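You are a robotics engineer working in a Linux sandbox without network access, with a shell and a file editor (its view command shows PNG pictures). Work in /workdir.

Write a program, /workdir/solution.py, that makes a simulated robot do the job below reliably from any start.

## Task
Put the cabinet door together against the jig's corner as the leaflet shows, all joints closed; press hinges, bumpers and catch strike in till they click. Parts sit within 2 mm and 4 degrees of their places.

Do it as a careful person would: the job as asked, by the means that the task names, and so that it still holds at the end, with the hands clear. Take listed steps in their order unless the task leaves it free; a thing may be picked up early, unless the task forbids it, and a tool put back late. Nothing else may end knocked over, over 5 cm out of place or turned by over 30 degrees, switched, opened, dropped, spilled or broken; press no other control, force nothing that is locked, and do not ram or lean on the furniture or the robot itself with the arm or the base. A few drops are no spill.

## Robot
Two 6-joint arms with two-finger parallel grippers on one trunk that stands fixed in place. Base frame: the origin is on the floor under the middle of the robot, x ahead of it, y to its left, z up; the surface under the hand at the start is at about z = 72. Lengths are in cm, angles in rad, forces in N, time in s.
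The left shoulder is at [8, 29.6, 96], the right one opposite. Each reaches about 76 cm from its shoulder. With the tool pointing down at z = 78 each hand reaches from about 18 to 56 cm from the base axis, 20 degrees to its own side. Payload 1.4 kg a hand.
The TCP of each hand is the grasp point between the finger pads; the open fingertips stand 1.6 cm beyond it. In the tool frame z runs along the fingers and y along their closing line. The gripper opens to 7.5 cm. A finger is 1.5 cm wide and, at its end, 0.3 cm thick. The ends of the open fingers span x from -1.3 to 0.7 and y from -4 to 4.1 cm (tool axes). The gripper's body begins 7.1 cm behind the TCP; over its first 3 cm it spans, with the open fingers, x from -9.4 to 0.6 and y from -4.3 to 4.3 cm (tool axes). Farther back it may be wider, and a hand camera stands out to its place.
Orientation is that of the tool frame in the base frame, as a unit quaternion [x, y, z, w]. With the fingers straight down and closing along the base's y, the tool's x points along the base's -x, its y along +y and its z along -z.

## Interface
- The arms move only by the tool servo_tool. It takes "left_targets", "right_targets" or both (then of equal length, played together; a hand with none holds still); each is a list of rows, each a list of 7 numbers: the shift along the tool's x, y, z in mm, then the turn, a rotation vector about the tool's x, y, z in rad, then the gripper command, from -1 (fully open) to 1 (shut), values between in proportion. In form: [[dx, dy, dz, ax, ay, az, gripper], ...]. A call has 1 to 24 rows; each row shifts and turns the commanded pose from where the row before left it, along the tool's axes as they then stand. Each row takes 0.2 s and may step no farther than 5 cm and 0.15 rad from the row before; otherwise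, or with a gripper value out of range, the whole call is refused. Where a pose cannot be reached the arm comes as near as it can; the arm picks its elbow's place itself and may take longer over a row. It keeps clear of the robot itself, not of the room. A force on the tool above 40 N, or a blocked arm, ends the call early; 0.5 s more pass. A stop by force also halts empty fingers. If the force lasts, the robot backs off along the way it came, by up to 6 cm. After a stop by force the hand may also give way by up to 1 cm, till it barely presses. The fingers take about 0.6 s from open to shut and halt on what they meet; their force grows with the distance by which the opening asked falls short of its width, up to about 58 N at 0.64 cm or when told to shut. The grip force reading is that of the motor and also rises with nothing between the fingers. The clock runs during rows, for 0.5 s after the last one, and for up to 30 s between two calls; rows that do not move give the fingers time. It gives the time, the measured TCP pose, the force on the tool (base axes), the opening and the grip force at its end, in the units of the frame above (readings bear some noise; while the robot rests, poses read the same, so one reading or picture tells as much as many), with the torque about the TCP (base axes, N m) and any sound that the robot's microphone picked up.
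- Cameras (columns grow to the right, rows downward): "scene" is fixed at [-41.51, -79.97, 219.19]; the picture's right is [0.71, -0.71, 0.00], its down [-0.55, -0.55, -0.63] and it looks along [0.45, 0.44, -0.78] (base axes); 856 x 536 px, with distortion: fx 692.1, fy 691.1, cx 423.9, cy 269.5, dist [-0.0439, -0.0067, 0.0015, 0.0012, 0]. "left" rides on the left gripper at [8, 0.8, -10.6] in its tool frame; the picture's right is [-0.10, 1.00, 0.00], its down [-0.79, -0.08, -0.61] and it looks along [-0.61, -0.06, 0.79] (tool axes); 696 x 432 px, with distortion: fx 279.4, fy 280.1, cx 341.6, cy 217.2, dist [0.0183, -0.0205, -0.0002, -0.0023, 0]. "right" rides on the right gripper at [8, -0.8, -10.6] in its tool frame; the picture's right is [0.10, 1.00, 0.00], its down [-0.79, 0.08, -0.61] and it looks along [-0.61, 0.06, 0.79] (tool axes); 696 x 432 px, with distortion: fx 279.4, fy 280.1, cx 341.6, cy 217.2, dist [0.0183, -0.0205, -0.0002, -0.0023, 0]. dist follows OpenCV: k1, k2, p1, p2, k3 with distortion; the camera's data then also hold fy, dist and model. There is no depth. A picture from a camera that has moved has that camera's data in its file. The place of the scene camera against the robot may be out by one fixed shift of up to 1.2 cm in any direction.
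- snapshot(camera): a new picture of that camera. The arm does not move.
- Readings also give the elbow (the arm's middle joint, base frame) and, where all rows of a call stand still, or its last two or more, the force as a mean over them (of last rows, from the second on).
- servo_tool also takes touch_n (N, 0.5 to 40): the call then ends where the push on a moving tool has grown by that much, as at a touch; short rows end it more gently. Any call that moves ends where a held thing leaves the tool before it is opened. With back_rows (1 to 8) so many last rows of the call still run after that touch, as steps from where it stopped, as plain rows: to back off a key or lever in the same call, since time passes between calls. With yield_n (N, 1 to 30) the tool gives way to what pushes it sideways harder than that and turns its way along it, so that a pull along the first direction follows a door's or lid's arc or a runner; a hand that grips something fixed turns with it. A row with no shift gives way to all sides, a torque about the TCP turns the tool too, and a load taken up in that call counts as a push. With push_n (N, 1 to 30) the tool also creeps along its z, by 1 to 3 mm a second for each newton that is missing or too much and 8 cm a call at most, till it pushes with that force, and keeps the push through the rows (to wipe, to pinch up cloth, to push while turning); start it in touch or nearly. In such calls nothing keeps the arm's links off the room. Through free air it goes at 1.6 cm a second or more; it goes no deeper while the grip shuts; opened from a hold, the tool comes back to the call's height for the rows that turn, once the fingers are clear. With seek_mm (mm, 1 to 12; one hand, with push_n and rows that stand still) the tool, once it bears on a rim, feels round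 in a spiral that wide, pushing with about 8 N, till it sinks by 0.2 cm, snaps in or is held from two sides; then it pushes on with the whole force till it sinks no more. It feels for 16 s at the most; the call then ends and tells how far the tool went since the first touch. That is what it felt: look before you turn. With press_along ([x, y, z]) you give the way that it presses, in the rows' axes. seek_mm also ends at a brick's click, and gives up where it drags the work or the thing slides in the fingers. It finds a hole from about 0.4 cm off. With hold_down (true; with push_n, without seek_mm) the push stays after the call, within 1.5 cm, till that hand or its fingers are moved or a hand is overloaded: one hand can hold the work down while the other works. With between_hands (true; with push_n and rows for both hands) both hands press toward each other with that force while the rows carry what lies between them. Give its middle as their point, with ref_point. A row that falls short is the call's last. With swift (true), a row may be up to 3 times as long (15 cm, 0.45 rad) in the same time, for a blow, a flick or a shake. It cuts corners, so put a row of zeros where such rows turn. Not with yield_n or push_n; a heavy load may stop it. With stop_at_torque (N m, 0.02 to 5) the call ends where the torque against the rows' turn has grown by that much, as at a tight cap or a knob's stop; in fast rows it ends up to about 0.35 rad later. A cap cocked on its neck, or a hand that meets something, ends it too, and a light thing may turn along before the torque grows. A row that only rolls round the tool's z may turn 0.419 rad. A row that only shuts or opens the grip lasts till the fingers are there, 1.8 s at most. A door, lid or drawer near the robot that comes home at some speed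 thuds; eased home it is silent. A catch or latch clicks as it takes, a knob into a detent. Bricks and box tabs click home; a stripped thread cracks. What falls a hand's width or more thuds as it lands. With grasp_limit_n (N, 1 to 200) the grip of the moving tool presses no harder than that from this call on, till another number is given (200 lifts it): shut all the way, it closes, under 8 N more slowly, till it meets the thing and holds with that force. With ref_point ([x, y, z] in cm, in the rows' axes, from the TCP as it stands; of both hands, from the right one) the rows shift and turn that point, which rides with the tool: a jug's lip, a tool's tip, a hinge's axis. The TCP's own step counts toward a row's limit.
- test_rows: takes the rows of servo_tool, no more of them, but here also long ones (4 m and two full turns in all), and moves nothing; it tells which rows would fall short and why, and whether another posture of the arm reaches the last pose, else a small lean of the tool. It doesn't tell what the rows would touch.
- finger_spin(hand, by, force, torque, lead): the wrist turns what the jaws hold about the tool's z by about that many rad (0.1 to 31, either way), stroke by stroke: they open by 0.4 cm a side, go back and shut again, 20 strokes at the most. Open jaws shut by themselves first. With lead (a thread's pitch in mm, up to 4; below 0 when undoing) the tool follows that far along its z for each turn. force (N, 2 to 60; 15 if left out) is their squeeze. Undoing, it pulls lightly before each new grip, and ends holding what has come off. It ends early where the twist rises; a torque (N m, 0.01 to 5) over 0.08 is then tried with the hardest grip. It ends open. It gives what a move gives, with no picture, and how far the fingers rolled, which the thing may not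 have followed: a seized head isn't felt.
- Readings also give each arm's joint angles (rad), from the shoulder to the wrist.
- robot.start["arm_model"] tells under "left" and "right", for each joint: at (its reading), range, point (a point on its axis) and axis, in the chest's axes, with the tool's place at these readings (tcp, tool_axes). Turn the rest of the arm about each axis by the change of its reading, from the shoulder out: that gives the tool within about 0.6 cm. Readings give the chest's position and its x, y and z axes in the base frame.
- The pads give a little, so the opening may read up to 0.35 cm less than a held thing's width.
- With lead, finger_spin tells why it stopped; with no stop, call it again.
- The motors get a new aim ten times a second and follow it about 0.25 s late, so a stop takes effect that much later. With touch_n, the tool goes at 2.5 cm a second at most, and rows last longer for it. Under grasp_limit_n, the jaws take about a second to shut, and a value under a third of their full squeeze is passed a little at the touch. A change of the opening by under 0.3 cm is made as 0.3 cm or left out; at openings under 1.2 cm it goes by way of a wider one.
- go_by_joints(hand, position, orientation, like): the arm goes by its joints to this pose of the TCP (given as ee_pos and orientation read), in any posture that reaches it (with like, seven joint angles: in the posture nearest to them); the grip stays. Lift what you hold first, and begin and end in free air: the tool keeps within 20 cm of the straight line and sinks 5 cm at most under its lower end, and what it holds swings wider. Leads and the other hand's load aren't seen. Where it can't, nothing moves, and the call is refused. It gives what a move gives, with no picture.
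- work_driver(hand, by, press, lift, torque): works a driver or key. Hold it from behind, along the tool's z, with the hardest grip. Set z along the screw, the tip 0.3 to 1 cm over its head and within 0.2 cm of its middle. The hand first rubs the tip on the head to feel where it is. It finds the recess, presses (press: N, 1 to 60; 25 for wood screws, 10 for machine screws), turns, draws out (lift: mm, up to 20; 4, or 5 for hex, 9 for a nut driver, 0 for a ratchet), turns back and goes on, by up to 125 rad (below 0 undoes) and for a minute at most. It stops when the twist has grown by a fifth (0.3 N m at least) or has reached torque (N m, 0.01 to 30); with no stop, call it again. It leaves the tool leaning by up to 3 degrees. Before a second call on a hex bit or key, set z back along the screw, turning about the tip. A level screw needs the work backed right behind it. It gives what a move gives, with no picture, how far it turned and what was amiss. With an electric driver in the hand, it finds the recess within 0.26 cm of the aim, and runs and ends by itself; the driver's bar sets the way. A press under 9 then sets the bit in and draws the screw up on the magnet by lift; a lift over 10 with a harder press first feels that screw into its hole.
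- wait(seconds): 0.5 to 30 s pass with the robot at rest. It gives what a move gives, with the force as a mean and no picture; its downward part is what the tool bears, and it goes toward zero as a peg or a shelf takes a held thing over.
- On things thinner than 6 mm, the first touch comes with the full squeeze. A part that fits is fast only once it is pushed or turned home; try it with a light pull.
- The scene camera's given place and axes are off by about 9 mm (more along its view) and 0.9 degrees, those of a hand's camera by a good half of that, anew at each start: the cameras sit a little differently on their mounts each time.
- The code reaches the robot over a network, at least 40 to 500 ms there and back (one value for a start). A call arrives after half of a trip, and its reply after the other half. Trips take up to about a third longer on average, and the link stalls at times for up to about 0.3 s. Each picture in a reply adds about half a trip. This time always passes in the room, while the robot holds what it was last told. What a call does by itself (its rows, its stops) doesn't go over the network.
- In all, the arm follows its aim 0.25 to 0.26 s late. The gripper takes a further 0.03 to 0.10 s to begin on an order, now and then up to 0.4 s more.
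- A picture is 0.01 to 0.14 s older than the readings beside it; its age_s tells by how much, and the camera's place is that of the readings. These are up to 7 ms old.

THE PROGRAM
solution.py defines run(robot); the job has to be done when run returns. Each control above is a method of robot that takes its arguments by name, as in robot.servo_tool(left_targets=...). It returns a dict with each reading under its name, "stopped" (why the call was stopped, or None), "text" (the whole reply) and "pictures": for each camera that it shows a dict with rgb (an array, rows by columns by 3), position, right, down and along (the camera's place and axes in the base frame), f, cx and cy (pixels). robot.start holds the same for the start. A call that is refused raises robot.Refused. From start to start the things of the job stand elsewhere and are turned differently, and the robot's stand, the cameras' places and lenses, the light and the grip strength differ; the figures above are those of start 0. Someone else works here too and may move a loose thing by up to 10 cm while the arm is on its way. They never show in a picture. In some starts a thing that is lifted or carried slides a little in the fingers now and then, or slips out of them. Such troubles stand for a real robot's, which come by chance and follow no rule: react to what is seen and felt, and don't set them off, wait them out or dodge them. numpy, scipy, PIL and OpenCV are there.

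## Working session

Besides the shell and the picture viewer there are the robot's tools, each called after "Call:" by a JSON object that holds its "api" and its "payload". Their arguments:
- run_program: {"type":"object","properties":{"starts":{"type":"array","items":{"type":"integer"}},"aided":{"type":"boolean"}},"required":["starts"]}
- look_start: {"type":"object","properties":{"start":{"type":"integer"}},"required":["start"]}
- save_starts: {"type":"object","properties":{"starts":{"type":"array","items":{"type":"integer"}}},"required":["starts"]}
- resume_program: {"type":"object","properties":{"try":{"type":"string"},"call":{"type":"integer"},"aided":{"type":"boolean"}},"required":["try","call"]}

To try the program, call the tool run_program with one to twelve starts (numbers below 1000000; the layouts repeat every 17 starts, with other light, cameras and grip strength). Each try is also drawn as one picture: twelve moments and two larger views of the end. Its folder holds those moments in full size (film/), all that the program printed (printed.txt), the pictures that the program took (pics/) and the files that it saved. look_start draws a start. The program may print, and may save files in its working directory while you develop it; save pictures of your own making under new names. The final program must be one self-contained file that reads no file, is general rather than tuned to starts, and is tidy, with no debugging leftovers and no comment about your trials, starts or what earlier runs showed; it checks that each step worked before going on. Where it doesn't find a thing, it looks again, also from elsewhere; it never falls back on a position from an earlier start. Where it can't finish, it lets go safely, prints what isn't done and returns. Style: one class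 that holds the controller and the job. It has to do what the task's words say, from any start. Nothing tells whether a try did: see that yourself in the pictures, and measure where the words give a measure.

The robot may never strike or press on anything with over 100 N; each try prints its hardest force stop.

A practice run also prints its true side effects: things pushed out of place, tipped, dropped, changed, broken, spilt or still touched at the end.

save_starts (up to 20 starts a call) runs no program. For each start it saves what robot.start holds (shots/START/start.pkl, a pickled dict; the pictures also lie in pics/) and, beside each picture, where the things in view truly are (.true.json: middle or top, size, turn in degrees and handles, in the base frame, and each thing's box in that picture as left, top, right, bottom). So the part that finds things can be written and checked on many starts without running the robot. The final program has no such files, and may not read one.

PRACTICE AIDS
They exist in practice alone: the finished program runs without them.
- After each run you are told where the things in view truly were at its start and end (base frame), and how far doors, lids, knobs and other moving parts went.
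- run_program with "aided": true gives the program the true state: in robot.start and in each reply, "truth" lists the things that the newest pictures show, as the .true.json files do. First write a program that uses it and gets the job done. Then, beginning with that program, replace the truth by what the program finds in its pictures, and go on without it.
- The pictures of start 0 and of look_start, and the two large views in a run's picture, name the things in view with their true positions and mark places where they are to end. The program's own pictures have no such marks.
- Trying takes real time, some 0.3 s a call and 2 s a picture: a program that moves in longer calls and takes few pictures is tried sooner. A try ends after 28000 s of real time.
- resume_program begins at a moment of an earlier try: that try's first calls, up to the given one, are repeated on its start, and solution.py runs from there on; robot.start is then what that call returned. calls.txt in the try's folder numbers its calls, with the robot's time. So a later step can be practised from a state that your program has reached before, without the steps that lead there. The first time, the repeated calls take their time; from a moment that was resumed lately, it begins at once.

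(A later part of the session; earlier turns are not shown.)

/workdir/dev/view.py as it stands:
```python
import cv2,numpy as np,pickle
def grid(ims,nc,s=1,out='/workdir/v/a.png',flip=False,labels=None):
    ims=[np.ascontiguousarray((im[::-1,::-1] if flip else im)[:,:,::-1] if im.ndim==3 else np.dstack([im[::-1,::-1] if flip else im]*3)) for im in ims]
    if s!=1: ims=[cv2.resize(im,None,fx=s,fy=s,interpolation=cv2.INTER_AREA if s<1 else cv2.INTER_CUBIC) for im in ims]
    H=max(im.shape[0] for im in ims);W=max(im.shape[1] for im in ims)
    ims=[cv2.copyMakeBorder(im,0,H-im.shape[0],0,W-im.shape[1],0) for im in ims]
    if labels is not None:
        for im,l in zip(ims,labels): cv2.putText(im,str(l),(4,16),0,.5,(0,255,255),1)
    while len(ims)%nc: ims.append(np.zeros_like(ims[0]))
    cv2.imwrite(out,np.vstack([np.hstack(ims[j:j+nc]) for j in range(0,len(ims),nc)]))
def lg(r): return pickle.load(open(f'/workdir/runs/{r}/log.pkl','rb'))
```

```bash
cd /workdir; ls; ls dev dev/src; wc -l dev/src/*; cat dev/build.sh; cat dev/src/00_head.py dev/src/10_robot.py
```

```text
dev
pics
runs
shots
solution.py
start0
v
dev:
G.pkl
__pycache__
an1.py
an2.py
ba0.py
ba1.py
build.sh
bund.pkl
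c1.py
c2.py
c3.py
cam.py
core0.py
d2.py
data.py
devbot.py
door.py
door_old.py
e1.pkl
e2.pkl
eq.pkl
ev1.py
ev2.py
fin2.py
fin3.py
finger.py
fingers.pkl
fit0.py
h0.pkl
jig0.pkl
kin.py
lay.py
m1.py
m2.py
m3.py
m4.py
m5.py
m6.py
m7.py
m8.py
m9.py
o1.txt
o2.txt
proxy.py
src
t1.py
t2.py
t3.py
t4.py
view.py
w1.pkl
w1.txt
w2.pkl
w2.txt
wide.py

dev/src:
00_head.py
10_robot.py
15_parts.py
20_pictures.py
25_fit.py
30_find.py
   74 dev/src/00_head.py
  105 dev/src/10_robot.py
   71 dev/src/15_parts.py
  236 dev/src/20_pictures.py
   90 dev/src/25_fit.py
   51 dev/src/30_find.py
  627 total
cat /workdir/dev/src/*.py > /workdir/dev/door.py
"""Puts the plank door together in its jig and presses its hardware in.

Lengths are in cm. A pose is a 4 x 4 matrix in the base frame; most functions also take stacks of them.
The arms' readings are a few degrees off, so the job begins by calibrating both arms and their cameras
from pictures. Every part is then found in pictures, carried, pushed home and measured again.
"""
import itertools
from types import SimpleNamespace

import cv2
import numpy as np
from scipy import ndimage, optimize, sparse
from scipy.sparse.csgraph import connected_components
from scipy.spatial.transform import Rotation

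X, Y, Z = np.eye(3)


# ---------------------------------------------------------------- poses

def pose(shift=(0, 0, 0), turn=(0, 0, 0)):
    """The pose with this position and rotation vector."""
    shift, turn = np.broadcast_arrays(np.asarray(shift, float), np.asarray(turn, float))
    frame = np.zeros(shift.shape[:-1] + (4, 4))
    frame[..., :3, :3] = Rotation.from_rotvec(np.array(turn).reshape(-1, 3)).as_matrix().reshape(shift.shape + (3,))
    frame[..., :3, 3] = shift
    frame[..., 3, 3] = 1
    return frame


def turned(axis, degrees):
    return pose(turn=np.multiply.outer(np.radians(degrees), axis))


def inv(frame):
    back = np.zeros_like(frame)
    back[..., :3, :3] = np.swapaxes(frame[..., :3, :3], -1, -2)
    back[..., :3, 3:] = -back[..., :3, :3] @ frame[..., :3, 3:]
    back[..., 3, 3] = 1
    return back


def apply(frame, points):
    return np.asarray(points) @ np.swapaxes(frame[..., :3, :3], -1, -2) + frame[..., None, :3, 3]


def rotvec(frame):
    return Rotation.from_matrix(frame[..., :3, :3].reshape(-1, 3, 3)).as_rotvec().reshape(frame.shape[:-2] + (3,))


def nudged(frame, twist):
    """The pose shifted and turned about its own origin, both in base axes."""
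    moved = pose(turn=twist[..., 3:]) @ frame
    moved[..., :3, 3] = frame[..., :3, 3] + twist[..., :3]
    return moved


def twist_between(start, end):
    return np.concatenate([end[..., :3, 3] - start[..., :3, 3], rotvec(end @ inv(start))], -1)


def length(vectors):
    return np.linalg.norm(vectors, axis=-1)


def unit(vectors):
    return vectors / np.maximum(length(vectors), 1e-9)[..., None]


def grid(*axes):
    """All combinations of the given coordinates, one to a row."""
    return np.stack(np.meshgrid(*axes, indexing="ij"), -1).reshape(-1, len(axes)).astype(float)


# ---------------------------------------------------------------- the robot (the right arm mirrors the left)

HANDS = {"left": 1, "right": -1}
LINKS = np.array([[6, 30, 96], [2, 0, 0], [0, 0, 26.4], [24.5, 0, 6], [0, 0, -7.4], [0, 0, 0]])
AXES = np.array([-Z, Y, Y, Y, X, Z])
ZEROS = np.array([0, 0, 1, 1, 1, 0]) * np.pi / 2
LIMITS = np.array([[-2.583, -1.536, 0.3, -1.536, 0.035, -2.059], [3.019, 2.059, 3.054, 1.536, 3.107, 2.059]])
WRIST = np.array([-4.4, 0, -16.63])
LINK_WEIGHTS = 9.8 * np.array([1.5, 1.0, 0.45, 0.4, 0.7])
DOWN = turned(Y, 180)
FULL_OPENING = 7.5

# A finger's sections: z, the x of its sloping edge, and its thickness. Its straight edge lies at FINGER_FRONT.
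FINGER_FRONT = 0.57
FINGER = np.array([[1.6, -0.9, 0.27], [0.9, -1.2, 0.38], [-0.4, -2.3, 0.57], [-1.6, -3.4, 0.86], [-2.4, -4.2, 1.15],
                   [-6.0, -8.4, 2.5], [-7.1, -9.4, 2.6]])
# Straight edges of the fingers' outline as the left camera sees it: the finger's side and two points.
FINGER_EDGES = np.array([
    [-1, 0.609, -2.380, -5.216, 0.603, -0.888, -1.665], [-1, 0.575, -0.625, -0.594, 0.578, -0.273, 1.335],
    [-1, -1.188, 0.000, 0.785, -3.973, -0.163, -2.320], [-1, 0.421, -2.475, -6.256, -1.277, -2.474, -6.257],
    [1, 0.568, 0.874, -1.566, 0.570, 2.175, -4.661], [1, 0.547, 0.292, 1.336, 0.554, 0.602, -0.407],
    [1, -1.033, -0.007, 0.949, -3.364, 0.107, -1.641], [1, 0.387, 2.465, -5.747, 0.389, 2.466, -6.721],
    [1, 0.153, 2.531, -6.939, -0.582, 2.537, -6.935], [1, 0.628, -1.481, -6.440, 0.611, -2.730, -6.430]])

# Each joint truly stands off its reading by a constant, by its give under load and by its backlash.
JOINT_ERRORS = np.array([[0] * 6, [0, 5e-4, 7e-4, 8e-3, 11e-3, 9e-3], [24e-4, 5e-4, 5e-4, 10e-4, 15e-4, 5e-4]])
JOINT_ERROR_SPREAD = np.array([[1e-4, 0.007, 0.007, 0.035, 0.035, 0.035], [1e-4] * 3 + [1e-3] * 3, [4e-4] * 6])
MOUNT_SPREAD = np.repeat([0.8, 0.012], 3)


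def mirrored(hand, frame):
    flip = np.array([1, HANDS[hand], 1, 1])
    return frame * flip * flip[:, None]


def aimed(x, y, z, yaw=0, pitch=0, lean=0):
    """A tool pose: fingers down, then leant to the left, pitched outward and turned about the vertical."""
    return pose([x, y, z]) @ turned(Z, yaw) @ turned(Y, -pitch) @ turned(X, lean) @ DOWN


def drawn_mount(hand):
    """The camera's pose in the tool frame by the robot's data."""
    side = HANDS[hand]
    right, along = np.array([-0.0975 * side, 0.9952, 0]), np.array([-0.6083, -0.0596 * side, 0.7915])
    axes = np.column_stack([right, np.cross(along, right), along])
    return pose([8, 0.8 * side, -10.6], Rotation.from_matrix(axes).as_rotvec())


def forward(hand, joints):
    """The frames of the six joints and of the tool."""
    frame, frames = np.eye(4), []
    for i in range(6):
        frame = frame @ pose(LINKS[i], np.multiply.outer(joints[..., i] - ZEROS[i], AXES[i]))
        frames.append(frame)
    frames.append(frame @ DOWN @ pose(-WRIST))
    return mirrored(hand, np.stack(frames, -3))


def inverse(hand, tool):
    """The joint angles for a tool pose, elbow up. Out of reach, the elbow's angle falls outside its limits."""
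    link = mirrored(hand, tool) @ pose(WRIST) @ DOWN
    x, y, z = np.moveaxis(link[..., :3, 3] - LINKS[0], -1, 0)
    swing = -np.arctan2(y, x)
    wrist = pose(turn=np.multiply.outer(swing, Z)) @ link
    pitch = np.arctan2(wrist[..., 0, 2], wrist[..., 2, 2])
    out = np.hypot(x, y) - LINKS[1, 0] - LINKS[4, 2] * np.sin(pitch)
    up = z - LINKS[4, 2] * np.cos(pitch)
    upper, fore = length(LINKS[2]), length(LINKS[3])
    bend = np.arccos(np.clip((out ** 2 + up ** 2 - upper ** 2 - fore ** 2) / (2 * upper * fore), -1, 1))
    lift = np.arctan2(out, up) - np.arctan2(fore * np.sin(bend), upper + fore * np.cos(bend))
    elbow = bend + np.arctan2(LINKS[3, 2], LINKS[3, 0])
    side = np.pi / 2 - np.arcsin(np.clip(wrist[..., 1, 2], -1, 1))
    roll = np.arctan2(wrist[..., 1, 0], wrist[..., 1, 1])
    return np.stack([swing, lift, elbow, pitch + np.pi - lift - elbow, side, roll], -1)


def slack(joints):
    """How far the joint nearest to a limit is from it."""
    return np.minimum(joints - LIMITS[0], LIMITS[1] - joints).min(-1)


def jacobian(hand, frames, point):
    """For each joint, the twist that it gives to a point riding with the tool."""
    axes = HANDS[hand] * np.einsum("...jik,jk->...ji", frames[..., :6, :3, :3], AXES * [1, HANDS[hand], 1])
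    return np.concatenate([np.cross(axes, point[..., None, :] - frames[..., :6, :3, 3]), axes], -1)


def error_terms(hand, joints, drift):
    """What JOINT_ERRORS are multiplied by; drift is the way that each joint last moved."""
    frames = forward(hand, joints)
    origins = frames[..., :3, 3]
    centres = [(origins[..., i, :] + origins[..., i + 1, :]) / 2 for i in range(1, 5)]
    centres.append(apply(frames[..., 6, :, :], [[WRIST[0], 0, -10]])[..., 0, :])
    torque = -sum(weight / 100 * jacobian(hand, frames, centre)[..., 2] * (np.arange(6) <= i + 1)
                  for i, (weight, centre) in enumerate(zip(LINK_WEIGHTS, centres)))
    return np.stack([np.ones_like(torque), torque, np.clip(torque / 0.05 - drift, -1, 1)], -2)


def finger_points(opening, sections=FINGER, across=(0, 1)):
    """Points on the outer and inner faces of both fingers, in the tool frame."""
    points = np.array([[FINGER_FRONT + (back - FINGER_FRONT) * part, opening / 2 + layer * thickness * (1 - part / 2), z]
                       for z, back, thickness in sections for part in across for layer in (0, 1)])
    return np.stack([points, points * [1, -1, 1]])
```

```bash
cd /workdir; cat dev/src/15_parts.py dev/src/20_pictures.py
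```

```text
# ---------------------------------------------------------------- the parts
# The jig's frame is the world: its origin is the inner corner on the plate, x runs to the far fence, y to the left one.

BENCH = -0.6
TABLE, WOOD, WHITE, PLATE, METAL, RUBBER = range(6)


def box(x, y, z, bevel=0.0):
    cuts = (1 - np.eye(3)) * bevel if bevel else np.zeros((1, 3))
    return np.concatenate([grid(*([low + cut, high - cut] for (low, high), cut in zip((x, y, z), row))) for row in cuts])


def lathe(profile, x=0.0, y=0.0, sides=16):
    """Points round an upright axis; the profile lists radii and heights."""
    angles = np.arange(sides) * 2 * np.pi / sides
    return np.array([[x + r * np.cos(angle), y - r * np.sin(angle), z] for r, z in profile for angle in angles])


def rim(corners, closed=True, spacing=0.45, trim=0.25):
    """Points and directions along a polygon's sides. Seen from above, the light face lies to their left."""
    corners, rows = np.asarray(corners, float), []
    for start, end in zip(corners[:None if closed else -1], np.roll(corners, -1, 0)):
        span = length(end - start)
        places = np.linspace(trim, span - trim, int(span / spacing) + 1) if span > 3 * trim else [span / 2]
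        rows += [[start + (end - start) * place / span, (end - start) / span] for place in places]
    return np.array(rows)


def top_rim(piece):
    (x0, y0, _), (x1, y1, z) = piece.min(0), piece.max(0)
    return rim([[x0, y0, z], [x1, y0, z], [x1, y1, z], [x0, y1, z]])


def shape(name, colour, pieces, rests=(0,), rims=None, **more):
    """A kind of thing: convex pieces, and the tilts about its y at which it rests, as poses on the level z = 0."""
    points = np.concatenate(pieces)
    rests = [pose(-apply(tilt, points)[:, 2].min() * Z) @ tilt for tilt in turned(Y, rests)]
    return SimpleNamespace(name=name, colour=colour, pieces=pieces, points=points, rests=rests, rims=rims, **more)


def board(name, colour, size, holes=(), groove=None, tongues=()):
    """A flat part with holes (x, y, radius) in its top. Its marks are spots that look darker than those beside them."""
    half = np.array(size) / 2
    body = box(*np.column_stack([-half, half]))
    rims = [top_rim(body)] + [rim(lathe([(r, half[2])], x, y, 24 if r > 1 else 8)) for x, y, r in holes]
    marks = [[[x, y, half[2]], (r + 0.5) * X, Z] for x, y, r in holes]
    if groove is not None:
        along = np.cross(groove, Z) * half
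        marks += [[groove * half + along * part + 0.1 * Z, 0.58 * Z, groove] for part in (-0.7, -0.35, 0, 0.35, 0.7)]
    return shape(name, colour, [body, *tongues], rims=np.concatenate(rims), half=half, marks=np.array(marks))


HINGE_STILE = board("hinge stile", WOOD, (5.5, 28, 1.9), groove=-X,
                    holes=[hole for y in (-8, 8) for hole in ((0.5, y, 1.75), (-0.45, y - 2.35, 0.4), (-0.45, y + 2.35, 0.4))])
CATCH_STILE = board("catch stile", WOOD, (5.5, 28, 1.9), groove=X, holes=[(-1, y, 0.41) for y in (-11.5, 0, 11.5)])
RAIL = board("rail", WOOD, (12, 5, 1.9), groove=-Y, tongues=[box((-6.7, 6.7), (-1.75, 2.5), (-0.3, 0.3))])
PLANK = board("plank", WHITE, (4.4, 19.4, 0.6))
BLOCK = board("block", WOOD, (2.5, 13, 1.8))
HINGE = shape("hinge", METAL, rests=(0, -105), pieces=[
    lathe([(1.53, -1.2), (1.73, -0.95), (1.73, 0)]), lathe([(1.88, 0), (1.88, 0.1)]), box((-1.9, 0.3), (-3.1, 3.1), (0, 0.1)),
    *(lathe([(0.28, -1), (0.39, -0.8), (0.39, 0)], -0.95, y, 8) for y in (-2.35, 2.35)),
    box((0.27, 0.95), (-0.64, 0.64), (0, 2)), box((-0.1, 1.3), (-0.85, 0.85), (1.5, 6.6), 0.12)])
BUMPER = shape("bumper", RUBBER, rests=(-90, 0, 180), pieces=[
    lathe([(0.7, 0), (0.7, 0.85), (0.5, 1.1)]), lathe([(0.3, -0.9), (0.4, -0.75), (0.4, 0)])])
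STRIKE = shape("catch strike", METAL, rests=(0, -90, 180), pieces=[
    lathe([(0.9, 0), (0.9, 0.93), (0.84, 1)]), lathe([(0.32, -0.8), (0.4, -0.68), (0.4, 0)])])
STRIPS = [box((-16.72, -6.3), (y - 0.6, y + 0.6), (0, 0.62)) for y in (-9, -19)]
FENCES = [box((0, 1.5), (-30.5, 1.5), (0, 1.2)), box((-26.5, 0), (0, 1.5), (0, 1.2))]
JIG = shape("jig", PLATE, [box((-26.5, 1.5), (-30.5, 1.5), (BENCH, 0)), *STRIPS, *FENCES], rims=np.concatenate(
    [*map(top_rim, STRIPS), rim([[-0.5, -30.5, 0], [-26.5, -30.5, 0], [-26.5, -0.5, 0]], False),
     rim([[0.07, -0.5, 0], [0.07, -29.5, 0]], False)]))
# ---------------------------------------------------------------- pictures

BENCH_TONE = np.float32([55, 100, 128])
# By material: how its tones step at its outline, from outside to inside.
TINTS = {WOOD: [2, 0, 0], WHITE: [1, 0.5, 0], PLATE: [2, 0, 0], METAL: [0, 1, 0], RUBBER: [-0.3, 1, 0]}


def pixels(view, local):
    """Where points given in the camera's frame appear in its picture."""
    depth = np.maximum(local[..., 2], 0.5)
    x, y = local[..., 0] / depth, local[..., 1] / depth
    k1, k2, p1, p2 = view.distortion[:4].tolist()
    r = np.minimum(x * x + y * y, 3.2)
    gain = 1 + r * (k1 + r * k2)
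    (fx, _, cx), (_, fy, cy) = view.lens[:2].tolist()
    return np.stack([fx * (x * gain + 2 * p1 * x * y + p2 * (r + 2 * x * x)) + cx,
                     fy * (y * gain + p1 * (r + 2 * y * y) + 2 * p2 * x * y) + cy], -1).astype(np.float32)


def sample(image, spots, mode=cv2.INTER_LINEAR):
    """The image's values at these pixel positions; zero outside it."""
    flat = spots.reshape(-1, 2).astype(np.float32)
    padded = np.concatenate([flat, np.zeros((1024 - len(flat) % 1024, 2), np.float32)]).reshape(-1, 1024, 2)
    values = cv2.remap(image, padded, None, mode).reshape(-1, *image.shape[2:])[:len(flat)]
    return values.reshape(spots.shape[:-1] + image.shape[2:])


def project(view, points):
    """Pixels of base-frame points, and which of them the picture shows clear of the gripper."""
    back = inv(view.pose).astype(points.dtype)
    local = points @ back[:3, :3].T + back[:3, 3]
    spots = pixels(view, local)
    return spots, (local[..., 2] > 1) & (sample(view.clear, spots, cv2.INTER_NEAREST) > 0)


def rays(view, spots):
    """Directions of these pixels in the camera's frame, at unit depth."""
    flat = cv2.undistortPointsIter(np.asarray(spots, float).reshape(-1, 1, 2), view.lens, view.distortion, None, None,
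                                   (cv2.TERM_CRITERIA_COUNT, 20, 0)).reshape(-1, 2)
    return np.column_stack([flat, np.ones(len(flat))])


def paint(image, view, pieces, value, margin=0):
    """Fills in the outlines of convex pieces given in the camera's frame."""
    for piece in pieces:
        outline = cv2.convexHull(np.round(pixels(view, piece) * 8).astype(np.int32))
        cv2.fillConvexPoly(image, outline, value, shift=3)
        if margin:
            cv2.polylines(image, [outline], True, value, 2 * margin, shift=3)
    return image


def clear_of_gripper(view, mount):
    """The mask of pixels that show neither the camera's own gripper nor the lens's rim."""
    rows, columns = view.rgb.shape[:2]
    mask = np.zeros((rows, columns), np.uint8)
    cv2.circle(mask, (columns // 2, rows // 2), int(1.3 * view.lens[0, 0]), 1, -1)
    mask[:2], mask[-2:], mask[:, :2], mask[:, -2:] = 0, 0, 0, 0
    pieces = [side for i in range(len(FINGER) - 1) for side in finger_points(view.opening, FINGER[i:i + 2])]
    pieces.append(grid([-9.4, 0.8], [-4.6, 4.6], [-9, -6.3]))
    return paint(mask, view, [apply(inv(mount), piece) for piece in pieces], 0, margin=3)


def log_tones(rgb):
    """Brightness, blueness and greenness, as logarithms: a shadow changes the first one alone."""
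    logs = np.log(rgb.astype(np.float32) + 6)
    return logs @ np.array([[1 / 3, -1, -0.5], [1 / 3, 0, 1], [1 / 3, 1, -0.5]], np.float32)


def bench_tone(views, points):
    """The log_tones of the bench top, the brownest thing among these points, as one camera sees it."""
    sights = [(view, *project(view, points)) for view in views]
    tones = log_tones(np.concatenate([sample(cv2.blur(view.rgb, (3, 3)), spots[seen]) for view, spots, seen in sights]))
    brown = np.abs(tones[:, 1] - np.percentile(tones[:, 1], 12)) < 0.06
    return np.median(tones[brown], 0)


def toned(rgb, bench):
    """The picture in brightness, blueness and greenness, scaled so that the bench top reads BENCH_TONE."""
    tones = log_tones(cv2.GaussianBlur(rgb.astype(np.float32), (0, 0), 0.6)) - bench
    tones[..., 0] = np.exp(tones[..., 0]) - 1
    return np.clip(BENCH_TONE + 0.5 + tones * np.float32([BENCH_TONE[0], 100, 100]), 0, 255).astype(np.uint8)


def likeness(tones, colour):
    """From 0 to 1, how much these tones look like that material."""
    light, blue, green = np.moveaxis(tones.astype(np.float32) - BENCH_TONE, -1, 0)

    def above(values, low, high):
        return np.clip((values - low) / (high - low), 0, 1)

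    if colour == TABLE:
        return above(blue, 30, 15) * above(green, -11, -6)
    if colour == WOOD:
        return above(light + blue, -10, 90) * above(blue, 48, 36)
    if colour == WHITE:
        return above(light, 5, 50) * above(blue, 30, 45)
    if colour == PLATE:
        return above(green, -4, -10) * above(light, 10, -15)
    if colour == METAL:
        return above(blue - 22 * above(light, 5, -25), 25, 45)
    return above(blue, 45, 70) * above(light, 10, -10)


def plane(low, high, step, z):
    """A level grid of points, x along the rows and y along the columns."""
    xs, ys = np.arange(low[0], high[0], step), np.arange(low[1], high[1], step)
    return grid(xs, ys, [z]).astype(np.float32).reshape(len(xs), len(ys), 3)


# ---------------------------------------------------------------- calibration

def outline_distance(rgb):
    """Signed distance in pixels to the outline of the dark gripper before a light wall, at threefold size."""
    grey = cv2.resize(rgb.mean(2, dtype=np.float32), None, fx=3, fy=3, interpolation=cv2.INTER_CUBIC)
    split = cv2.threshold(rgb.mean(2).astype(np.uint8), 0, 1, cv2.THRESH_OTSU)[0]
    low, high = (cv2.blur(spread(grey, np.ones((25, 25))), (9, 9)) for spread in (cv2.erode, cv2.dilate))
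    dark = grey < np.where((low < split) & (high > split) & (high - low > 70), (low + high) / 2, split)
    outlines = cv2.findContours(dark.astype(np.uint8), cv2.RETR_EXTERNAL, cv2.CHAIN_APPROX_NONE)[0]
    inside = cv2.drawContours(np.zeros(dark.shape, np.uint8), [max(outlines, key=cv2.contourArea)], -1, 1, -1)
    distance = cv2.distanceTransform(1 - inside, cv2.DIST_L2, 5) - cv2.distanceTransform(inside, cv2.DIST_L2, 5)
    return cv2.GaussianBlur(distance + inside - np.float32(0.5), (0, 0), 1.2) / 3


def mount_from_fingers(hand, views):
    """The twist from the drawn to the true camera mount by the fingers' outline, and the misfit in pixels."""
    maps = [outline_distance(view.rgb) for view in views]
    along = np.linspace(0, 1, 7)[:, None, None]
    edges = FINGER_EDGES[:, 1:4] * (1 - along) + FINGER_EDGES[:, 4:] * along

    def misfit(scaled):
        back, parts = inv(nudged(drawn_mount(hand), scaled * MOUNT_SPREAD)), []
        for view, distance in zip(views, maps):
            points = (edges + FINGER_EDGES[:, :1] * view.opening / 2 * Y).reshape(-1, 3) * [1, HANDS[hand], 1]
            spots = pixels(view, apply(back, points)) * 3 + 1
            parts.append(ndimage.map_coordinates(distance, spots.T[::-1], order=1, mode="nearest"))
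        return np.concatenate(parts + [0.3 * scaled])

    def slopes(scaled):
        return optimize.approx_fprime(scaled, misfit, 0.01)

    fit = optimize.least_squares(misfit, np.zeros(6), slopes, loss="soft_l1", f_scale=0.5)
    return fit.x * MOUNT_SPREAD, np.percentile(np.abs(fit.fun), 80)


def matched_features(views, level):
    """Features of the bench in all views: the view and the ray of each, and the pairs that look alike."""
    sift = cv2.SIFT_create(contrastThreshold=0.015, edgeThreshold=6, enable_precise_upscale=True)
    found = []
    for view in views:
        y = view.pose[1, 3]
        points = plane([14, y - 33], [76, y + 33], 0.12, level)
        spots, seen = project(view, points)
        flat = sample(cv2.cvtColor(view.rgb, cv2.COLOR_RGB2GRAY), spots, cv2.INTER_CUBIC)
        keys = sift.detect(flat, cv2.erode(seen.astype(np.uint8), np.ones((11, 11))))
        keys = [cv2.KeyPoint(*key.pt, key.size, 0, key.response, key.octave)
                for key in {key.pt: key for key in keys if key.size < 12}.values()]
        looks = sift.compute(flat, keys)[1]
        at = np.array([key.pt for key in keys])
        places = points[0, 0] + np.column_stack([at[:, ::-1] * 0.12, np.zeros(len(at))])
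        found.append((places, rays(view, project(view, places)[0]), np.sqrt(looks / looks.sum(1, keepdims=True))))
    first = np.cumsum([0] + [len(places) for places, _, _ in found])
    pairs = []
    for (i, a), (j, b) in itertools.combinations(enumerate(found), 2):
        alike = (a[2] @ b[2].T) * (length(a[0][:, None] - b[0]) < 8)
        rows, best = np.arange(len(alike)), alike.argmax(1)
        second, top = np.partition(alike, -2)[:, -2:].T
        good = (alike.argmax(0)[best] == rows) & (top > 0.9) & (1 - top < 0.55 * (1 - second))
        if good.sum() >= 8:
            pairs.append(np.column_stack([first[i] + rows[good], first[j] + best[good]]))
    owners = np.repeat(np.arange(len(views)), np.diff(first))
    return owners, np.concatenate([ray for _, ray, _ in found]), np.concatenate(pairs)


def modelled_cameras(views, state):
    """Camera poses and their derivatives by the state: the joints' errors, the mount's, then a twist for each view."""
    hand = views[0].hand
    terms = np.array([view.terms for view in views])
    frames = forward(hand, np.array([view.joints for view in views]) + (terms * state[:18].reshape(3, 6)).sum(1))
    cameras = frames[:, -1] @ nudged(drawn_mount(hand), state[18:24])
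    by_joints = np.tile(jacobian(hand, frames, cameras[:, :3, 3]).transpose(0, 2, 1), 3) * terms.reshape(-1, 1, 18)
    slopes = np.concatenate([by_joints, np.kron(np.eye(2), frames[:, -1, :3, :3])], 2).reshape(-1, 24)
    return nudged(cameras, state[24:].reshape(-1, 6)), np.hstack([slopes, np.eye(len(slopes))])


def adjust_bundle(views, state, prior, spread, sightings, level, level_spread, scales):
    """Fits the state and the landmarks to sightings (view, landmark, ray); returns them and each misfit in pixels."""
    owners, marks, directions = sightings
    count, rows, focal = marks.max() + 1, np.arange(len(marks) + 1), views[0].lens[0, 0]
    cameras = modelled_cameras(views, state)[0][owners]
    sight = np.einsum("nij,nj->ni", cameras[:, :3, :3], directions)
    hits = cameras[:, :3, 3] + sight * ((level - cameras[:, 2, 3]) / sight[:, 2])[:, None]
    points = np.column_stack([np.bincount(marks, column) / np.bincount(marks) for column in hits.T])
    for scale in scales:
        cameras, slopes = modelled_cameras(views, state)
        turn, reach = cameras[owners, :3, :3], points[marks] - cameras[owners, :3, 3]
        local = np.einsum("nji,nj->ni", turn, reach)
        image = local[:, :2] / local[:, 2:]
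        error = (directions[:, :2] - image) * focal
        weight = 2 / scale / np.sqrt(1 + (length(error) / scale) ** 2)
        by_point = (np.eye(3)[:2] - image[:, :, None] * Z) @ turn.transpose(0, 2, 1)
        by_point *= (weight * focal / local[:, 2])[:, None, None]
        by_camera = np.concatenate([-by_point, np.cross(by_point, reach[:, None])], 2)
        blocks = np.tile(np.diag([0.01, 0.01, level_spread ** -2]), (count, 1, 1))
        np.add.at(blocks, marks, by_point.transpose(0, 2, 1) @ by_point)
        undo = sparse.bsr_matrix((np.linalg.inv(blocks), np.arange(count), np.arange(count + 1)))
        by_point = sparse.bsr_matrix((by_point, marks, rows))
        by_camera = sparse.bsr_matrix((by_camera, owners, rows), (2 * len(marks), 6 * len(views)))
        pull, mixed = (error * weight[:, None]).ravel(), by_camera.T @ by_point
        point_pull = by_point.T @ pull + np.outer(level - points[:, 2], Z).ravel() / level_spread ** 2
        normal = slopes.T @ (by_camera.T @ by_camera - mixed @ undo @ mixed.T).toarray() @ slopes
        drive = slopes.T @ (by_camera.T @ pull - mixed @ (undo @ point_pull))
        step = np.linalg.solve(normal + np.diag(spread ** -2), drive + (prior - state) / spread ** 2)
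        state = state + step
        points += (undo @ (point_pull - mixed.T @ (slopes @ step))).reshape(-1, 3)
    return state, points, length(error)


def calibration(views, mount, mount_spread, level):
    """The state of modelled_cameras that explains one arm's views, and the median misfit in pixels."""
    prior = np.r_[JOINT_ERRORS.ravel(), mount, np.zeros(6 * len(views))]
    spread = np.r_[JOINT_ERROR_SPREAD.ravel(), mount_spread, np.tile(np.repeat([0.03, 0.0008], 3), len(views))]
    owners, directions, pairs = matched_features(views, level)
    ends = pairs.ravel()
    sightings = owners[ends], np.arange(len(ends)) // 2, directions[ends]
    state, points, misfit = adjust_bundle(views, prior, prior, spread, sightings, level, 1.0, np.geomspace(60, 3, 9))
    pairs = pairs[(misfit.reshape(-1, 2).max(1) < 2.5) & (np.abs(points[:, 2] - level) < 3)]
    tracks = connected_components(sparse.coo_matrix((np.ones(len(pairs)), pairs.T), (len(owners),) * 2), False)[1]
    sizes, seen_from = np.bincount(tracks), np.bincount(np.unique(np.column_stack([tracks, owners]), axis=0)[:, 0])
    keep = ((sizes >= 3) & (sizes == seen_from))[tracks]
    sightings = owners[keep], np.unique(tracks[keep], return_inverse=True)[1], directions[keep]
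    scales = np.r_[np.geomspace(4, 0.6, 6), [0.6] * 5]
    state, _, misfit = adjust_bundle(views, state, prior, spread, sightings, level, 100.0, scales)
    return state, np.median(misfit)
```

```bash
cd /workdir; cat dev/src/25_fit.py dev/src/30_find.py; cat dev/d2.py dev/data.py
```

```text
# ---------------------------------------------------------------- fitting a part's edges to pictures

def silhouette(view, pieces, local):
    """Points and directions, in the part's frame, along the outline of its convex pieces at this pose."""
    flats = [pixels(view, apply(local, piece)) for piece in pieces]
    hulls = [cv2.convexHull(flat, clockwise=True, returnPoints=False)[:, 0] for flat in flats]
    rows = []
    for i, (piece, flat, hull) in enumerate(zip(pieces, flats, hulls)):
        ring = np.append(hull, hull[0])
        travelled = np.r_[0, np.cumsum(length(np.diff(flat[ring], axis=0)))]
        marks = np.arange(1, travelled[-1], max(3, travelled[-1] / 60))
        side = np.searchsorted(travelled, marks) - 1
        direction = np.diff(piece[ring], axis=0)[side]
        points = piece[ring[side]] + direction * ((marks - travelled[side]) / np.diff(travelled)[side])[:, None]
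        spots, outside = pixels(view, apply(local, points)), np.ones(len(points), bool)
        for j, other in enumerate(hulls):
            if j != i:
                corners = flats[j][other]
                inward = unit(np.roll(corners, -1, 0) - corners)[:, ::-1] * [1, -1]
                outside &= ((spots[:, None] - corners) * inward).sum(2).min(1) < -1
        rows.append(np.stack([points, unit(direction)], 1)[outside])
    return np.concatenate(rows)


def edge_matches(view, kind, frame, reach):
    """Looks across each visible edge of the model, this many cm either way, for steps in the picture's tones.

    Returns the edges' points, pixels and outward normals, and for each its steps' offsets and strengths.
    """
    local = inv(view.pose) @ frame
    edges = silhouette(view, kind.pieces, local) if kind.rims is None else kind.rims
    edges = edges[project(view, apply(frame, edges[:, 0]))[1]]
    spots = pixels(view, apply(local, edges[:, 0]))
    along = unit(pixels(view, apply(local, edges[:, 0] + 0.05 * edges[:, 1])) - spots)
    normals = along[:, ::-1] * [-1, 1]
    span = np.clip(reach * view.lens[0, 0] / length(local[:3, 3]), 3, 24)
    offsets = np.arange(-round(span) - 1, round(span) + 1.1, 0.5)
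    lines = spots[:, None] + normals[:, None] * offsets[:, None]
    profile = np.mean([sample(view.tones, lines + along[:, None] * k) for k in (-1.2, 0, 1.2)], 0, np.float32)
    steps = (profile[:, :-3] - profile[:, 3:]) / 1.5
    slope = np.maximum(steps @ TINTS[kind.colour], 0.4 * length(steps))
    before, peak, after = slope[:, :-2], slope[:, 1:-1], slope[:, 2:]
    strength = peak ** 3 / (peak ** 3 + 8 ** 3) * (peak >= before) * (peak > after)
    strength *= sample(view.clear, lines[:, 2:-3], cv2.INTER_NEAREST)
    if kind.rims is not None:
        strength[:, 1:] *= np.cumprod(1 - 0.6 * strength, 1)[:, :-1]
    found = offsets[2:-3] + 0.25 + 0.25 * np.clip((after - before) / (2 * peak - before - after + 1e-6), -1, 1)
    return edges[:, 0], spots, normals, found, strength


def edge_equations(view, frame, matches, blur):
    """Normal equations for the twist that takes the frame's edges to their matches, and which are there already."""
    points, spots, normals, found, strength = matches
    points = apply(frame, points)
    local = apply(inv(view.pose), points)
    scale = view.lens[0, 0] / length(local)[:, None]
    gaps = found - ((pixels(view, local) - spots) * normals).sum(1, keepdims=True)
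    likely = strength * np.exp(-0.5 * (gaps / np.maximum(blur * scale, 0.8)) ** 2)
    weight = likely.sum(1) / (likely.sum(1) + 0.1) / (1 + (0.06 * scale[:, 0]) ** 2)
    error = (likely * gaps).sum(1) / (likely.sum(1) + 1e-9)
    across = np.column_stack([normals, -(normals * local[:, :2]).sum(1) / local[:, 2]]) @ view.pose[:3, :3].T
    rows = np.column_stack([across, np.cross(points - frame[:3, 3], across)]) * view.lens[0, 0] / local[:, 2:]
    hits = np.minimum(2 * (strength * (np.abs(gaps) < np.maximum(1.2, 0.07 * scale))).sum(1), 1)
    return rows.T * weight @ rows, rows.T @ (weight * error), hits


def stages(reach):
    """How far edges are looked for, and how widely their matches are then weighed, from coarse to fine."""
    return (reach, np.array([0.6, 0.4, 0.25]) * reach), (reach / 2, np.array([0.15, 0.08, 0.05]) * reach), (0.15, [0.02] * 2)


def fit_edges(kind, guess, views, freedom, reach=0.6):
    """The pose near the guess at which the model's edges lie on the pictures', and the share of them that do.

    The rows of freedom are the twists by which the guess may be off.
    """
    state = np.zeros(len(freedom))
    for span, blurs in stages(reach):
        matches = [edge_matches(view, kind, nudged(guess, state @ freedom), span) for view in views]
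        for blur in blurs:
            frame = nudged(guess, state @ freedom)
            normal, drive, hits = zip(*(edge_equations(view, frame, *pair, blur) for view, *pair in zip(views, matches)))
            normal = freedom @ sum(normal) @ freedom.T + np.eye(len(state))
            state = state + np.linalg.solve(normal, freedom @ sum(drive) - state)
    return nudged(guess, state @ freedom), np.concatenate([*hits, np.zeros(5)]).mean()


def loose(shift, height, tilt, yaw):
    """How far a pose may be off: level shift and height in cm, tilt and yaw in degrees."""
    return np.diag([shift, shift, height, *np.radians([tilt, tilt, yaw])])
# ---------------------------------------------------------------- finding parts

def overhead(views, colour, points):
    """The likeness to a material at these points, as a mean over the views; the nearer ones count more."""
    total, weights = np.zeros((2, *points.shape[:-1]), np.float32)
    for view in views:
        spots, seen = project(view, points)
        weight = 1 / ((points[seen] - np.float32(view.pose[:3, 3])) ** 2).sum(1)
        total[seen] += weight * likeness(sample(view.tones, spots[seen]), colour)
        weights[seen] += weight
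    return total / (weights + 1e-5)


def footprint(image, low, cell, pieces, value=1):
    """Fills in the plan of convex pieces on a map that begins at low."""
    for piece in pieces:
        outline = cv2.convexHull(np.round((piece[:, 1::-1] - low[::-1]) / cell * 16).astype(np.int32))
        cv2.fillConvexPoly(image, outline, value, shift=4)
    return image


def placed(thing):
    return [apply(thing.pose, piece) for piece in thing.kind.pieces]


def proposals(kind, views, low, high, level, known, count):
    """Rough poses, the best first, at which the kind's plan stands out from what lies round it."""
    radius = length(kind.points).max()
    cell = np.clip(radius / 25, 0.15, 0.3)
    rests = [pose(level * Z) @ rest for rest in kind.rests]
    height = level + (2 * kind.half[2] if kind.rims is not None else np.ptp(kind.points[:, 0]) / 2)
    points = plane(low, high, cell, height)
    likely = overhead(views, kind.colour, points)
    footprint(likely, low, cell, [piece for thing in known if thing.kind is not JIG for piece in placed(thing)], 0)
    size = int(radius / cell) + 8
    padded = np.pad(likely, size)
    frames = [turned(Z, heading) @ rest for rest in rests for heading in np.linspace(0, 360, int(8 * radius) + 4, False)]
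    best, which = np.zeros_like(likely), np.zeros(likely.shape, int)
    for index, frame in enumerate(frames):
        pieces = [apply(frame, piece) for piece in kind.pieces[:1 if kind.rims is not None else None]]
        inside = footprint(np.zeros((2 * size + 1,) * 2, np.float32), np.full(2, -size * cell), cell, pieces)
        band = cv2.dilate(inside, np.ones((3, 3)), iterations=4) - inside
        score = cv2.matchTemplate(padded, inside / inside.sum() - band / band.sum(), cv2.TM_CCORR)
        which[score > best] = index
        best = np.maximum(best, score)
    found = []
    for _ in range(count):
        at = np.unravel_index(best.argmax(), best.shape)
        found.append((pose(points[at] * [1, 1, 0]) @ frames[which[at]], best[at]))
        best[length(points - points[at]) < max(1.5, np.ptp(kind.points[:, :2], axis=0).min())] = 0
    return found
from data import *
CORN={0:(45,23.5),1:(55,18.5),2:(55,18.5),3:(60,18.5),4:(50,13.5),7:(50,13.5),5:(45,28.5),6:(45,13.5),8:(50,28.5),9:(50,28.5),10:(55,33.5),11:(45,33.5),12:(50,23.5),13:(50,23.5),14:(50,23.5),15:(50,33.5),16:(50,23.5)}
def jv(i):
    E=pickle.load(open('/workdir/dev/eq.pkl','rb'));A=calibrated(f'007_start{i}');out=[]
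    for h in HANDS:
        V=[v for v in A if v.hand==h and v.tag=='survey'];b=bench_tone(V,plane([25,25*HANDS[h]-30],[62,25*HANDS[h]+30],.7,72))
        for v,P in zip(V,E[i,h]['eq'][2]): v.pose=pose([-CORN[i][0],-CORN[i][1],-72.6])@P;v.tones=toned(v.rgb,b);v.b=b
        out+=V
    return out
KN={'hinge stile':HINGE_STILE,'catch stile':CATCH_STILE,'door rail':RAIL,'door plank':PLANK,'cup hinge':HINGE,'press-in bumper':BUMPER,'catch strike':STRIKE}
def jt(i): return [(KN[t['name']],np.array(t['centre'])-[CORN[i][0],CORN[i][1]+.4,72.6],t) for t in truth(i) if t['name'] in KN]
import os; os.environ['OPENBLAS_NUM_THREADS']='1'
from door import *
import pickle,glob,time,sys,json
from view import grid as show
cv2.setNumThreads(1)
np.set_printoptions(precision=3,suppress=True,linewidth=220)
JI=[0,1,3,4,5,6]
def read_joints(r,h):
    T=pose(r[h+'_ee_pos'],Rotation.from_quat(r[h+'_orientation']).as_rotvec())
    F=forward(h,np.array(r[h+'_joint angles'])[JI])[-1]
    return inverse(h,nudged(T,twist_between(T,F)*[0,0,0,.5,.5,.5]))
def mkview(h,pic,r,drift,tag):
    q=read_joints(r,h)
    v=SimpleNamespace(hand=h,rgb=pic['rgb'],lens=np.array([[pic['f'],0,pic['cx']-.5],[0,pic['fy'],pic['cy']-.5],[0,0,1]]),distortion=np.array(pic['dist'],float),joints=q,terms=error_terms(h,q,drift),opening=r[h+'_opening'],tag=tag)
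    v.pose=forward(h,q)[-1]@drawn_mount(h); return v
def load(run):
    d=f'/workdir/runs/{run}';V=[]
    if os.path.exists(d+'/calls.pkl'):
        st,log=pickle.load(open(d+'/calls.pkl','rb'));files={h:iter(sorted(glob.glob(f'{d}/pics/*_{h}.png'),key=lambda f:int(os.path.basename(f).split('_')[0]))[1:]) for h in HANDS};last=st;drift={h:np.zeros(6) for h in HANDS}
        for j,(n,kw,r,tag) in enumerate(log):
            if n=='snapshot':
                h=kw['camera'];pic=dict(r['pictures'][h]);pic['rgb']=cv2.imread(next(files[h]))[:,:,::-1].copy();V.append(mkview(h,pic,last,drift[h],tag))
            elif 'left_ee_pos' in r:
                for h in HANDS: drift[h]=np.clip(drift[h]+(read_joints(r,h)-read_joints(last,h))/.004,-1,1)
                last=r
    else:
        L=pickle.load(open(d+'/log.pkl','rb'));qp={}
        for s in L['shots']:
            h=s['hand'];q=read_joints(s['read'],h);V.append(mkview(h,s['pic'],s['read'],np.clip((q-qp.get(h,q))/.004,-1,1),s['tag']));qp[h]=q
    return V
def cal(run,tags=None):
    V=load(run);out={};P={}
    for h in HANDS:
        t=time.time();m,e=mount_from_fingers(h,[v for v in V if v.hand==h and v.tag=='finger' and v.opening>3]);M=nudged(drawn_mount(h),m)
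        I=[i for i,v in enumerate(V) if v.hand==h and (v.tag not in('finger','grip') if tags is None else v.tag in tags)];S=[V[i] for i in I]
        for v in S: v.clear=clear_of_gripper(v,M);v.pose=forward(h,v.joints)[-1]@M
        x,mis=calibration(S,m,np.r_[.015,.015,.02,.0007,.0007,.001],73.);out[h]=x;P.update(zip(I,modelled_cameras(S,x)[0]))
        print(run,h,'fing %.2f mis %.2f t %.1f'%(e,mis,time.time()-t),np.degrees(x[:6]).round(2),np.degrees(x[12:18]).round(2))
    pickle.dump((out,P),open(f'/workdir/runs/{run}/cal.pkl','wb'))
def calibrated(run):
    V=load(run);x,P=pickle.load(open(f'/workdir/runs/{run}/cal.pkl','rb'))
    for i,v in enumerate(V):
        y=x[v.hand];v.mount=nudged(drawn_mount(v.hand),y[18:24]);v.clear=clear_of_gripper(v,v.mount)
        v.model=forward(v.hand,v.joints+(v.terms*y[:18].reshape(3,6)).sum(0))[-1]@v.mount;v.pose=P.get(i,v.model)
    return V
if __name__=='__main__':
    for r in sys.argv[1:]: cal(r)
def truth(i):
    th={}
    for k in (i%17,i%17+17):
      for c in ('scene','left','right'):
        for t in json.load(open(f'/workdir/shots/{k}/pics/000_{c}.true.json'))['things']:
            th[(t['name'],tuple(np.round(t['centre'])))]=t
    return [t for k,t in sorted(th.items())]
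def draw(v,shape,T,im=None,col=(255,0,0),s=1):
    im=cv2.resize(v.rgb,None,fx=s,fy=s,interpolation=cv2.INTER_CUBIC) if im is None else im
    e=silhouette(v,shape.pieces,inv(v.pose)@T) if shape.rims is None else shape.rims
    sp,ok=project(v,apply(T,e[:,0]))
    for p in (sp[ok]+.5)*s-.5: cv2.circle(im,tuple(np.round(p*4).astype(int)),4,col,-1,shift=2)
    return im
```

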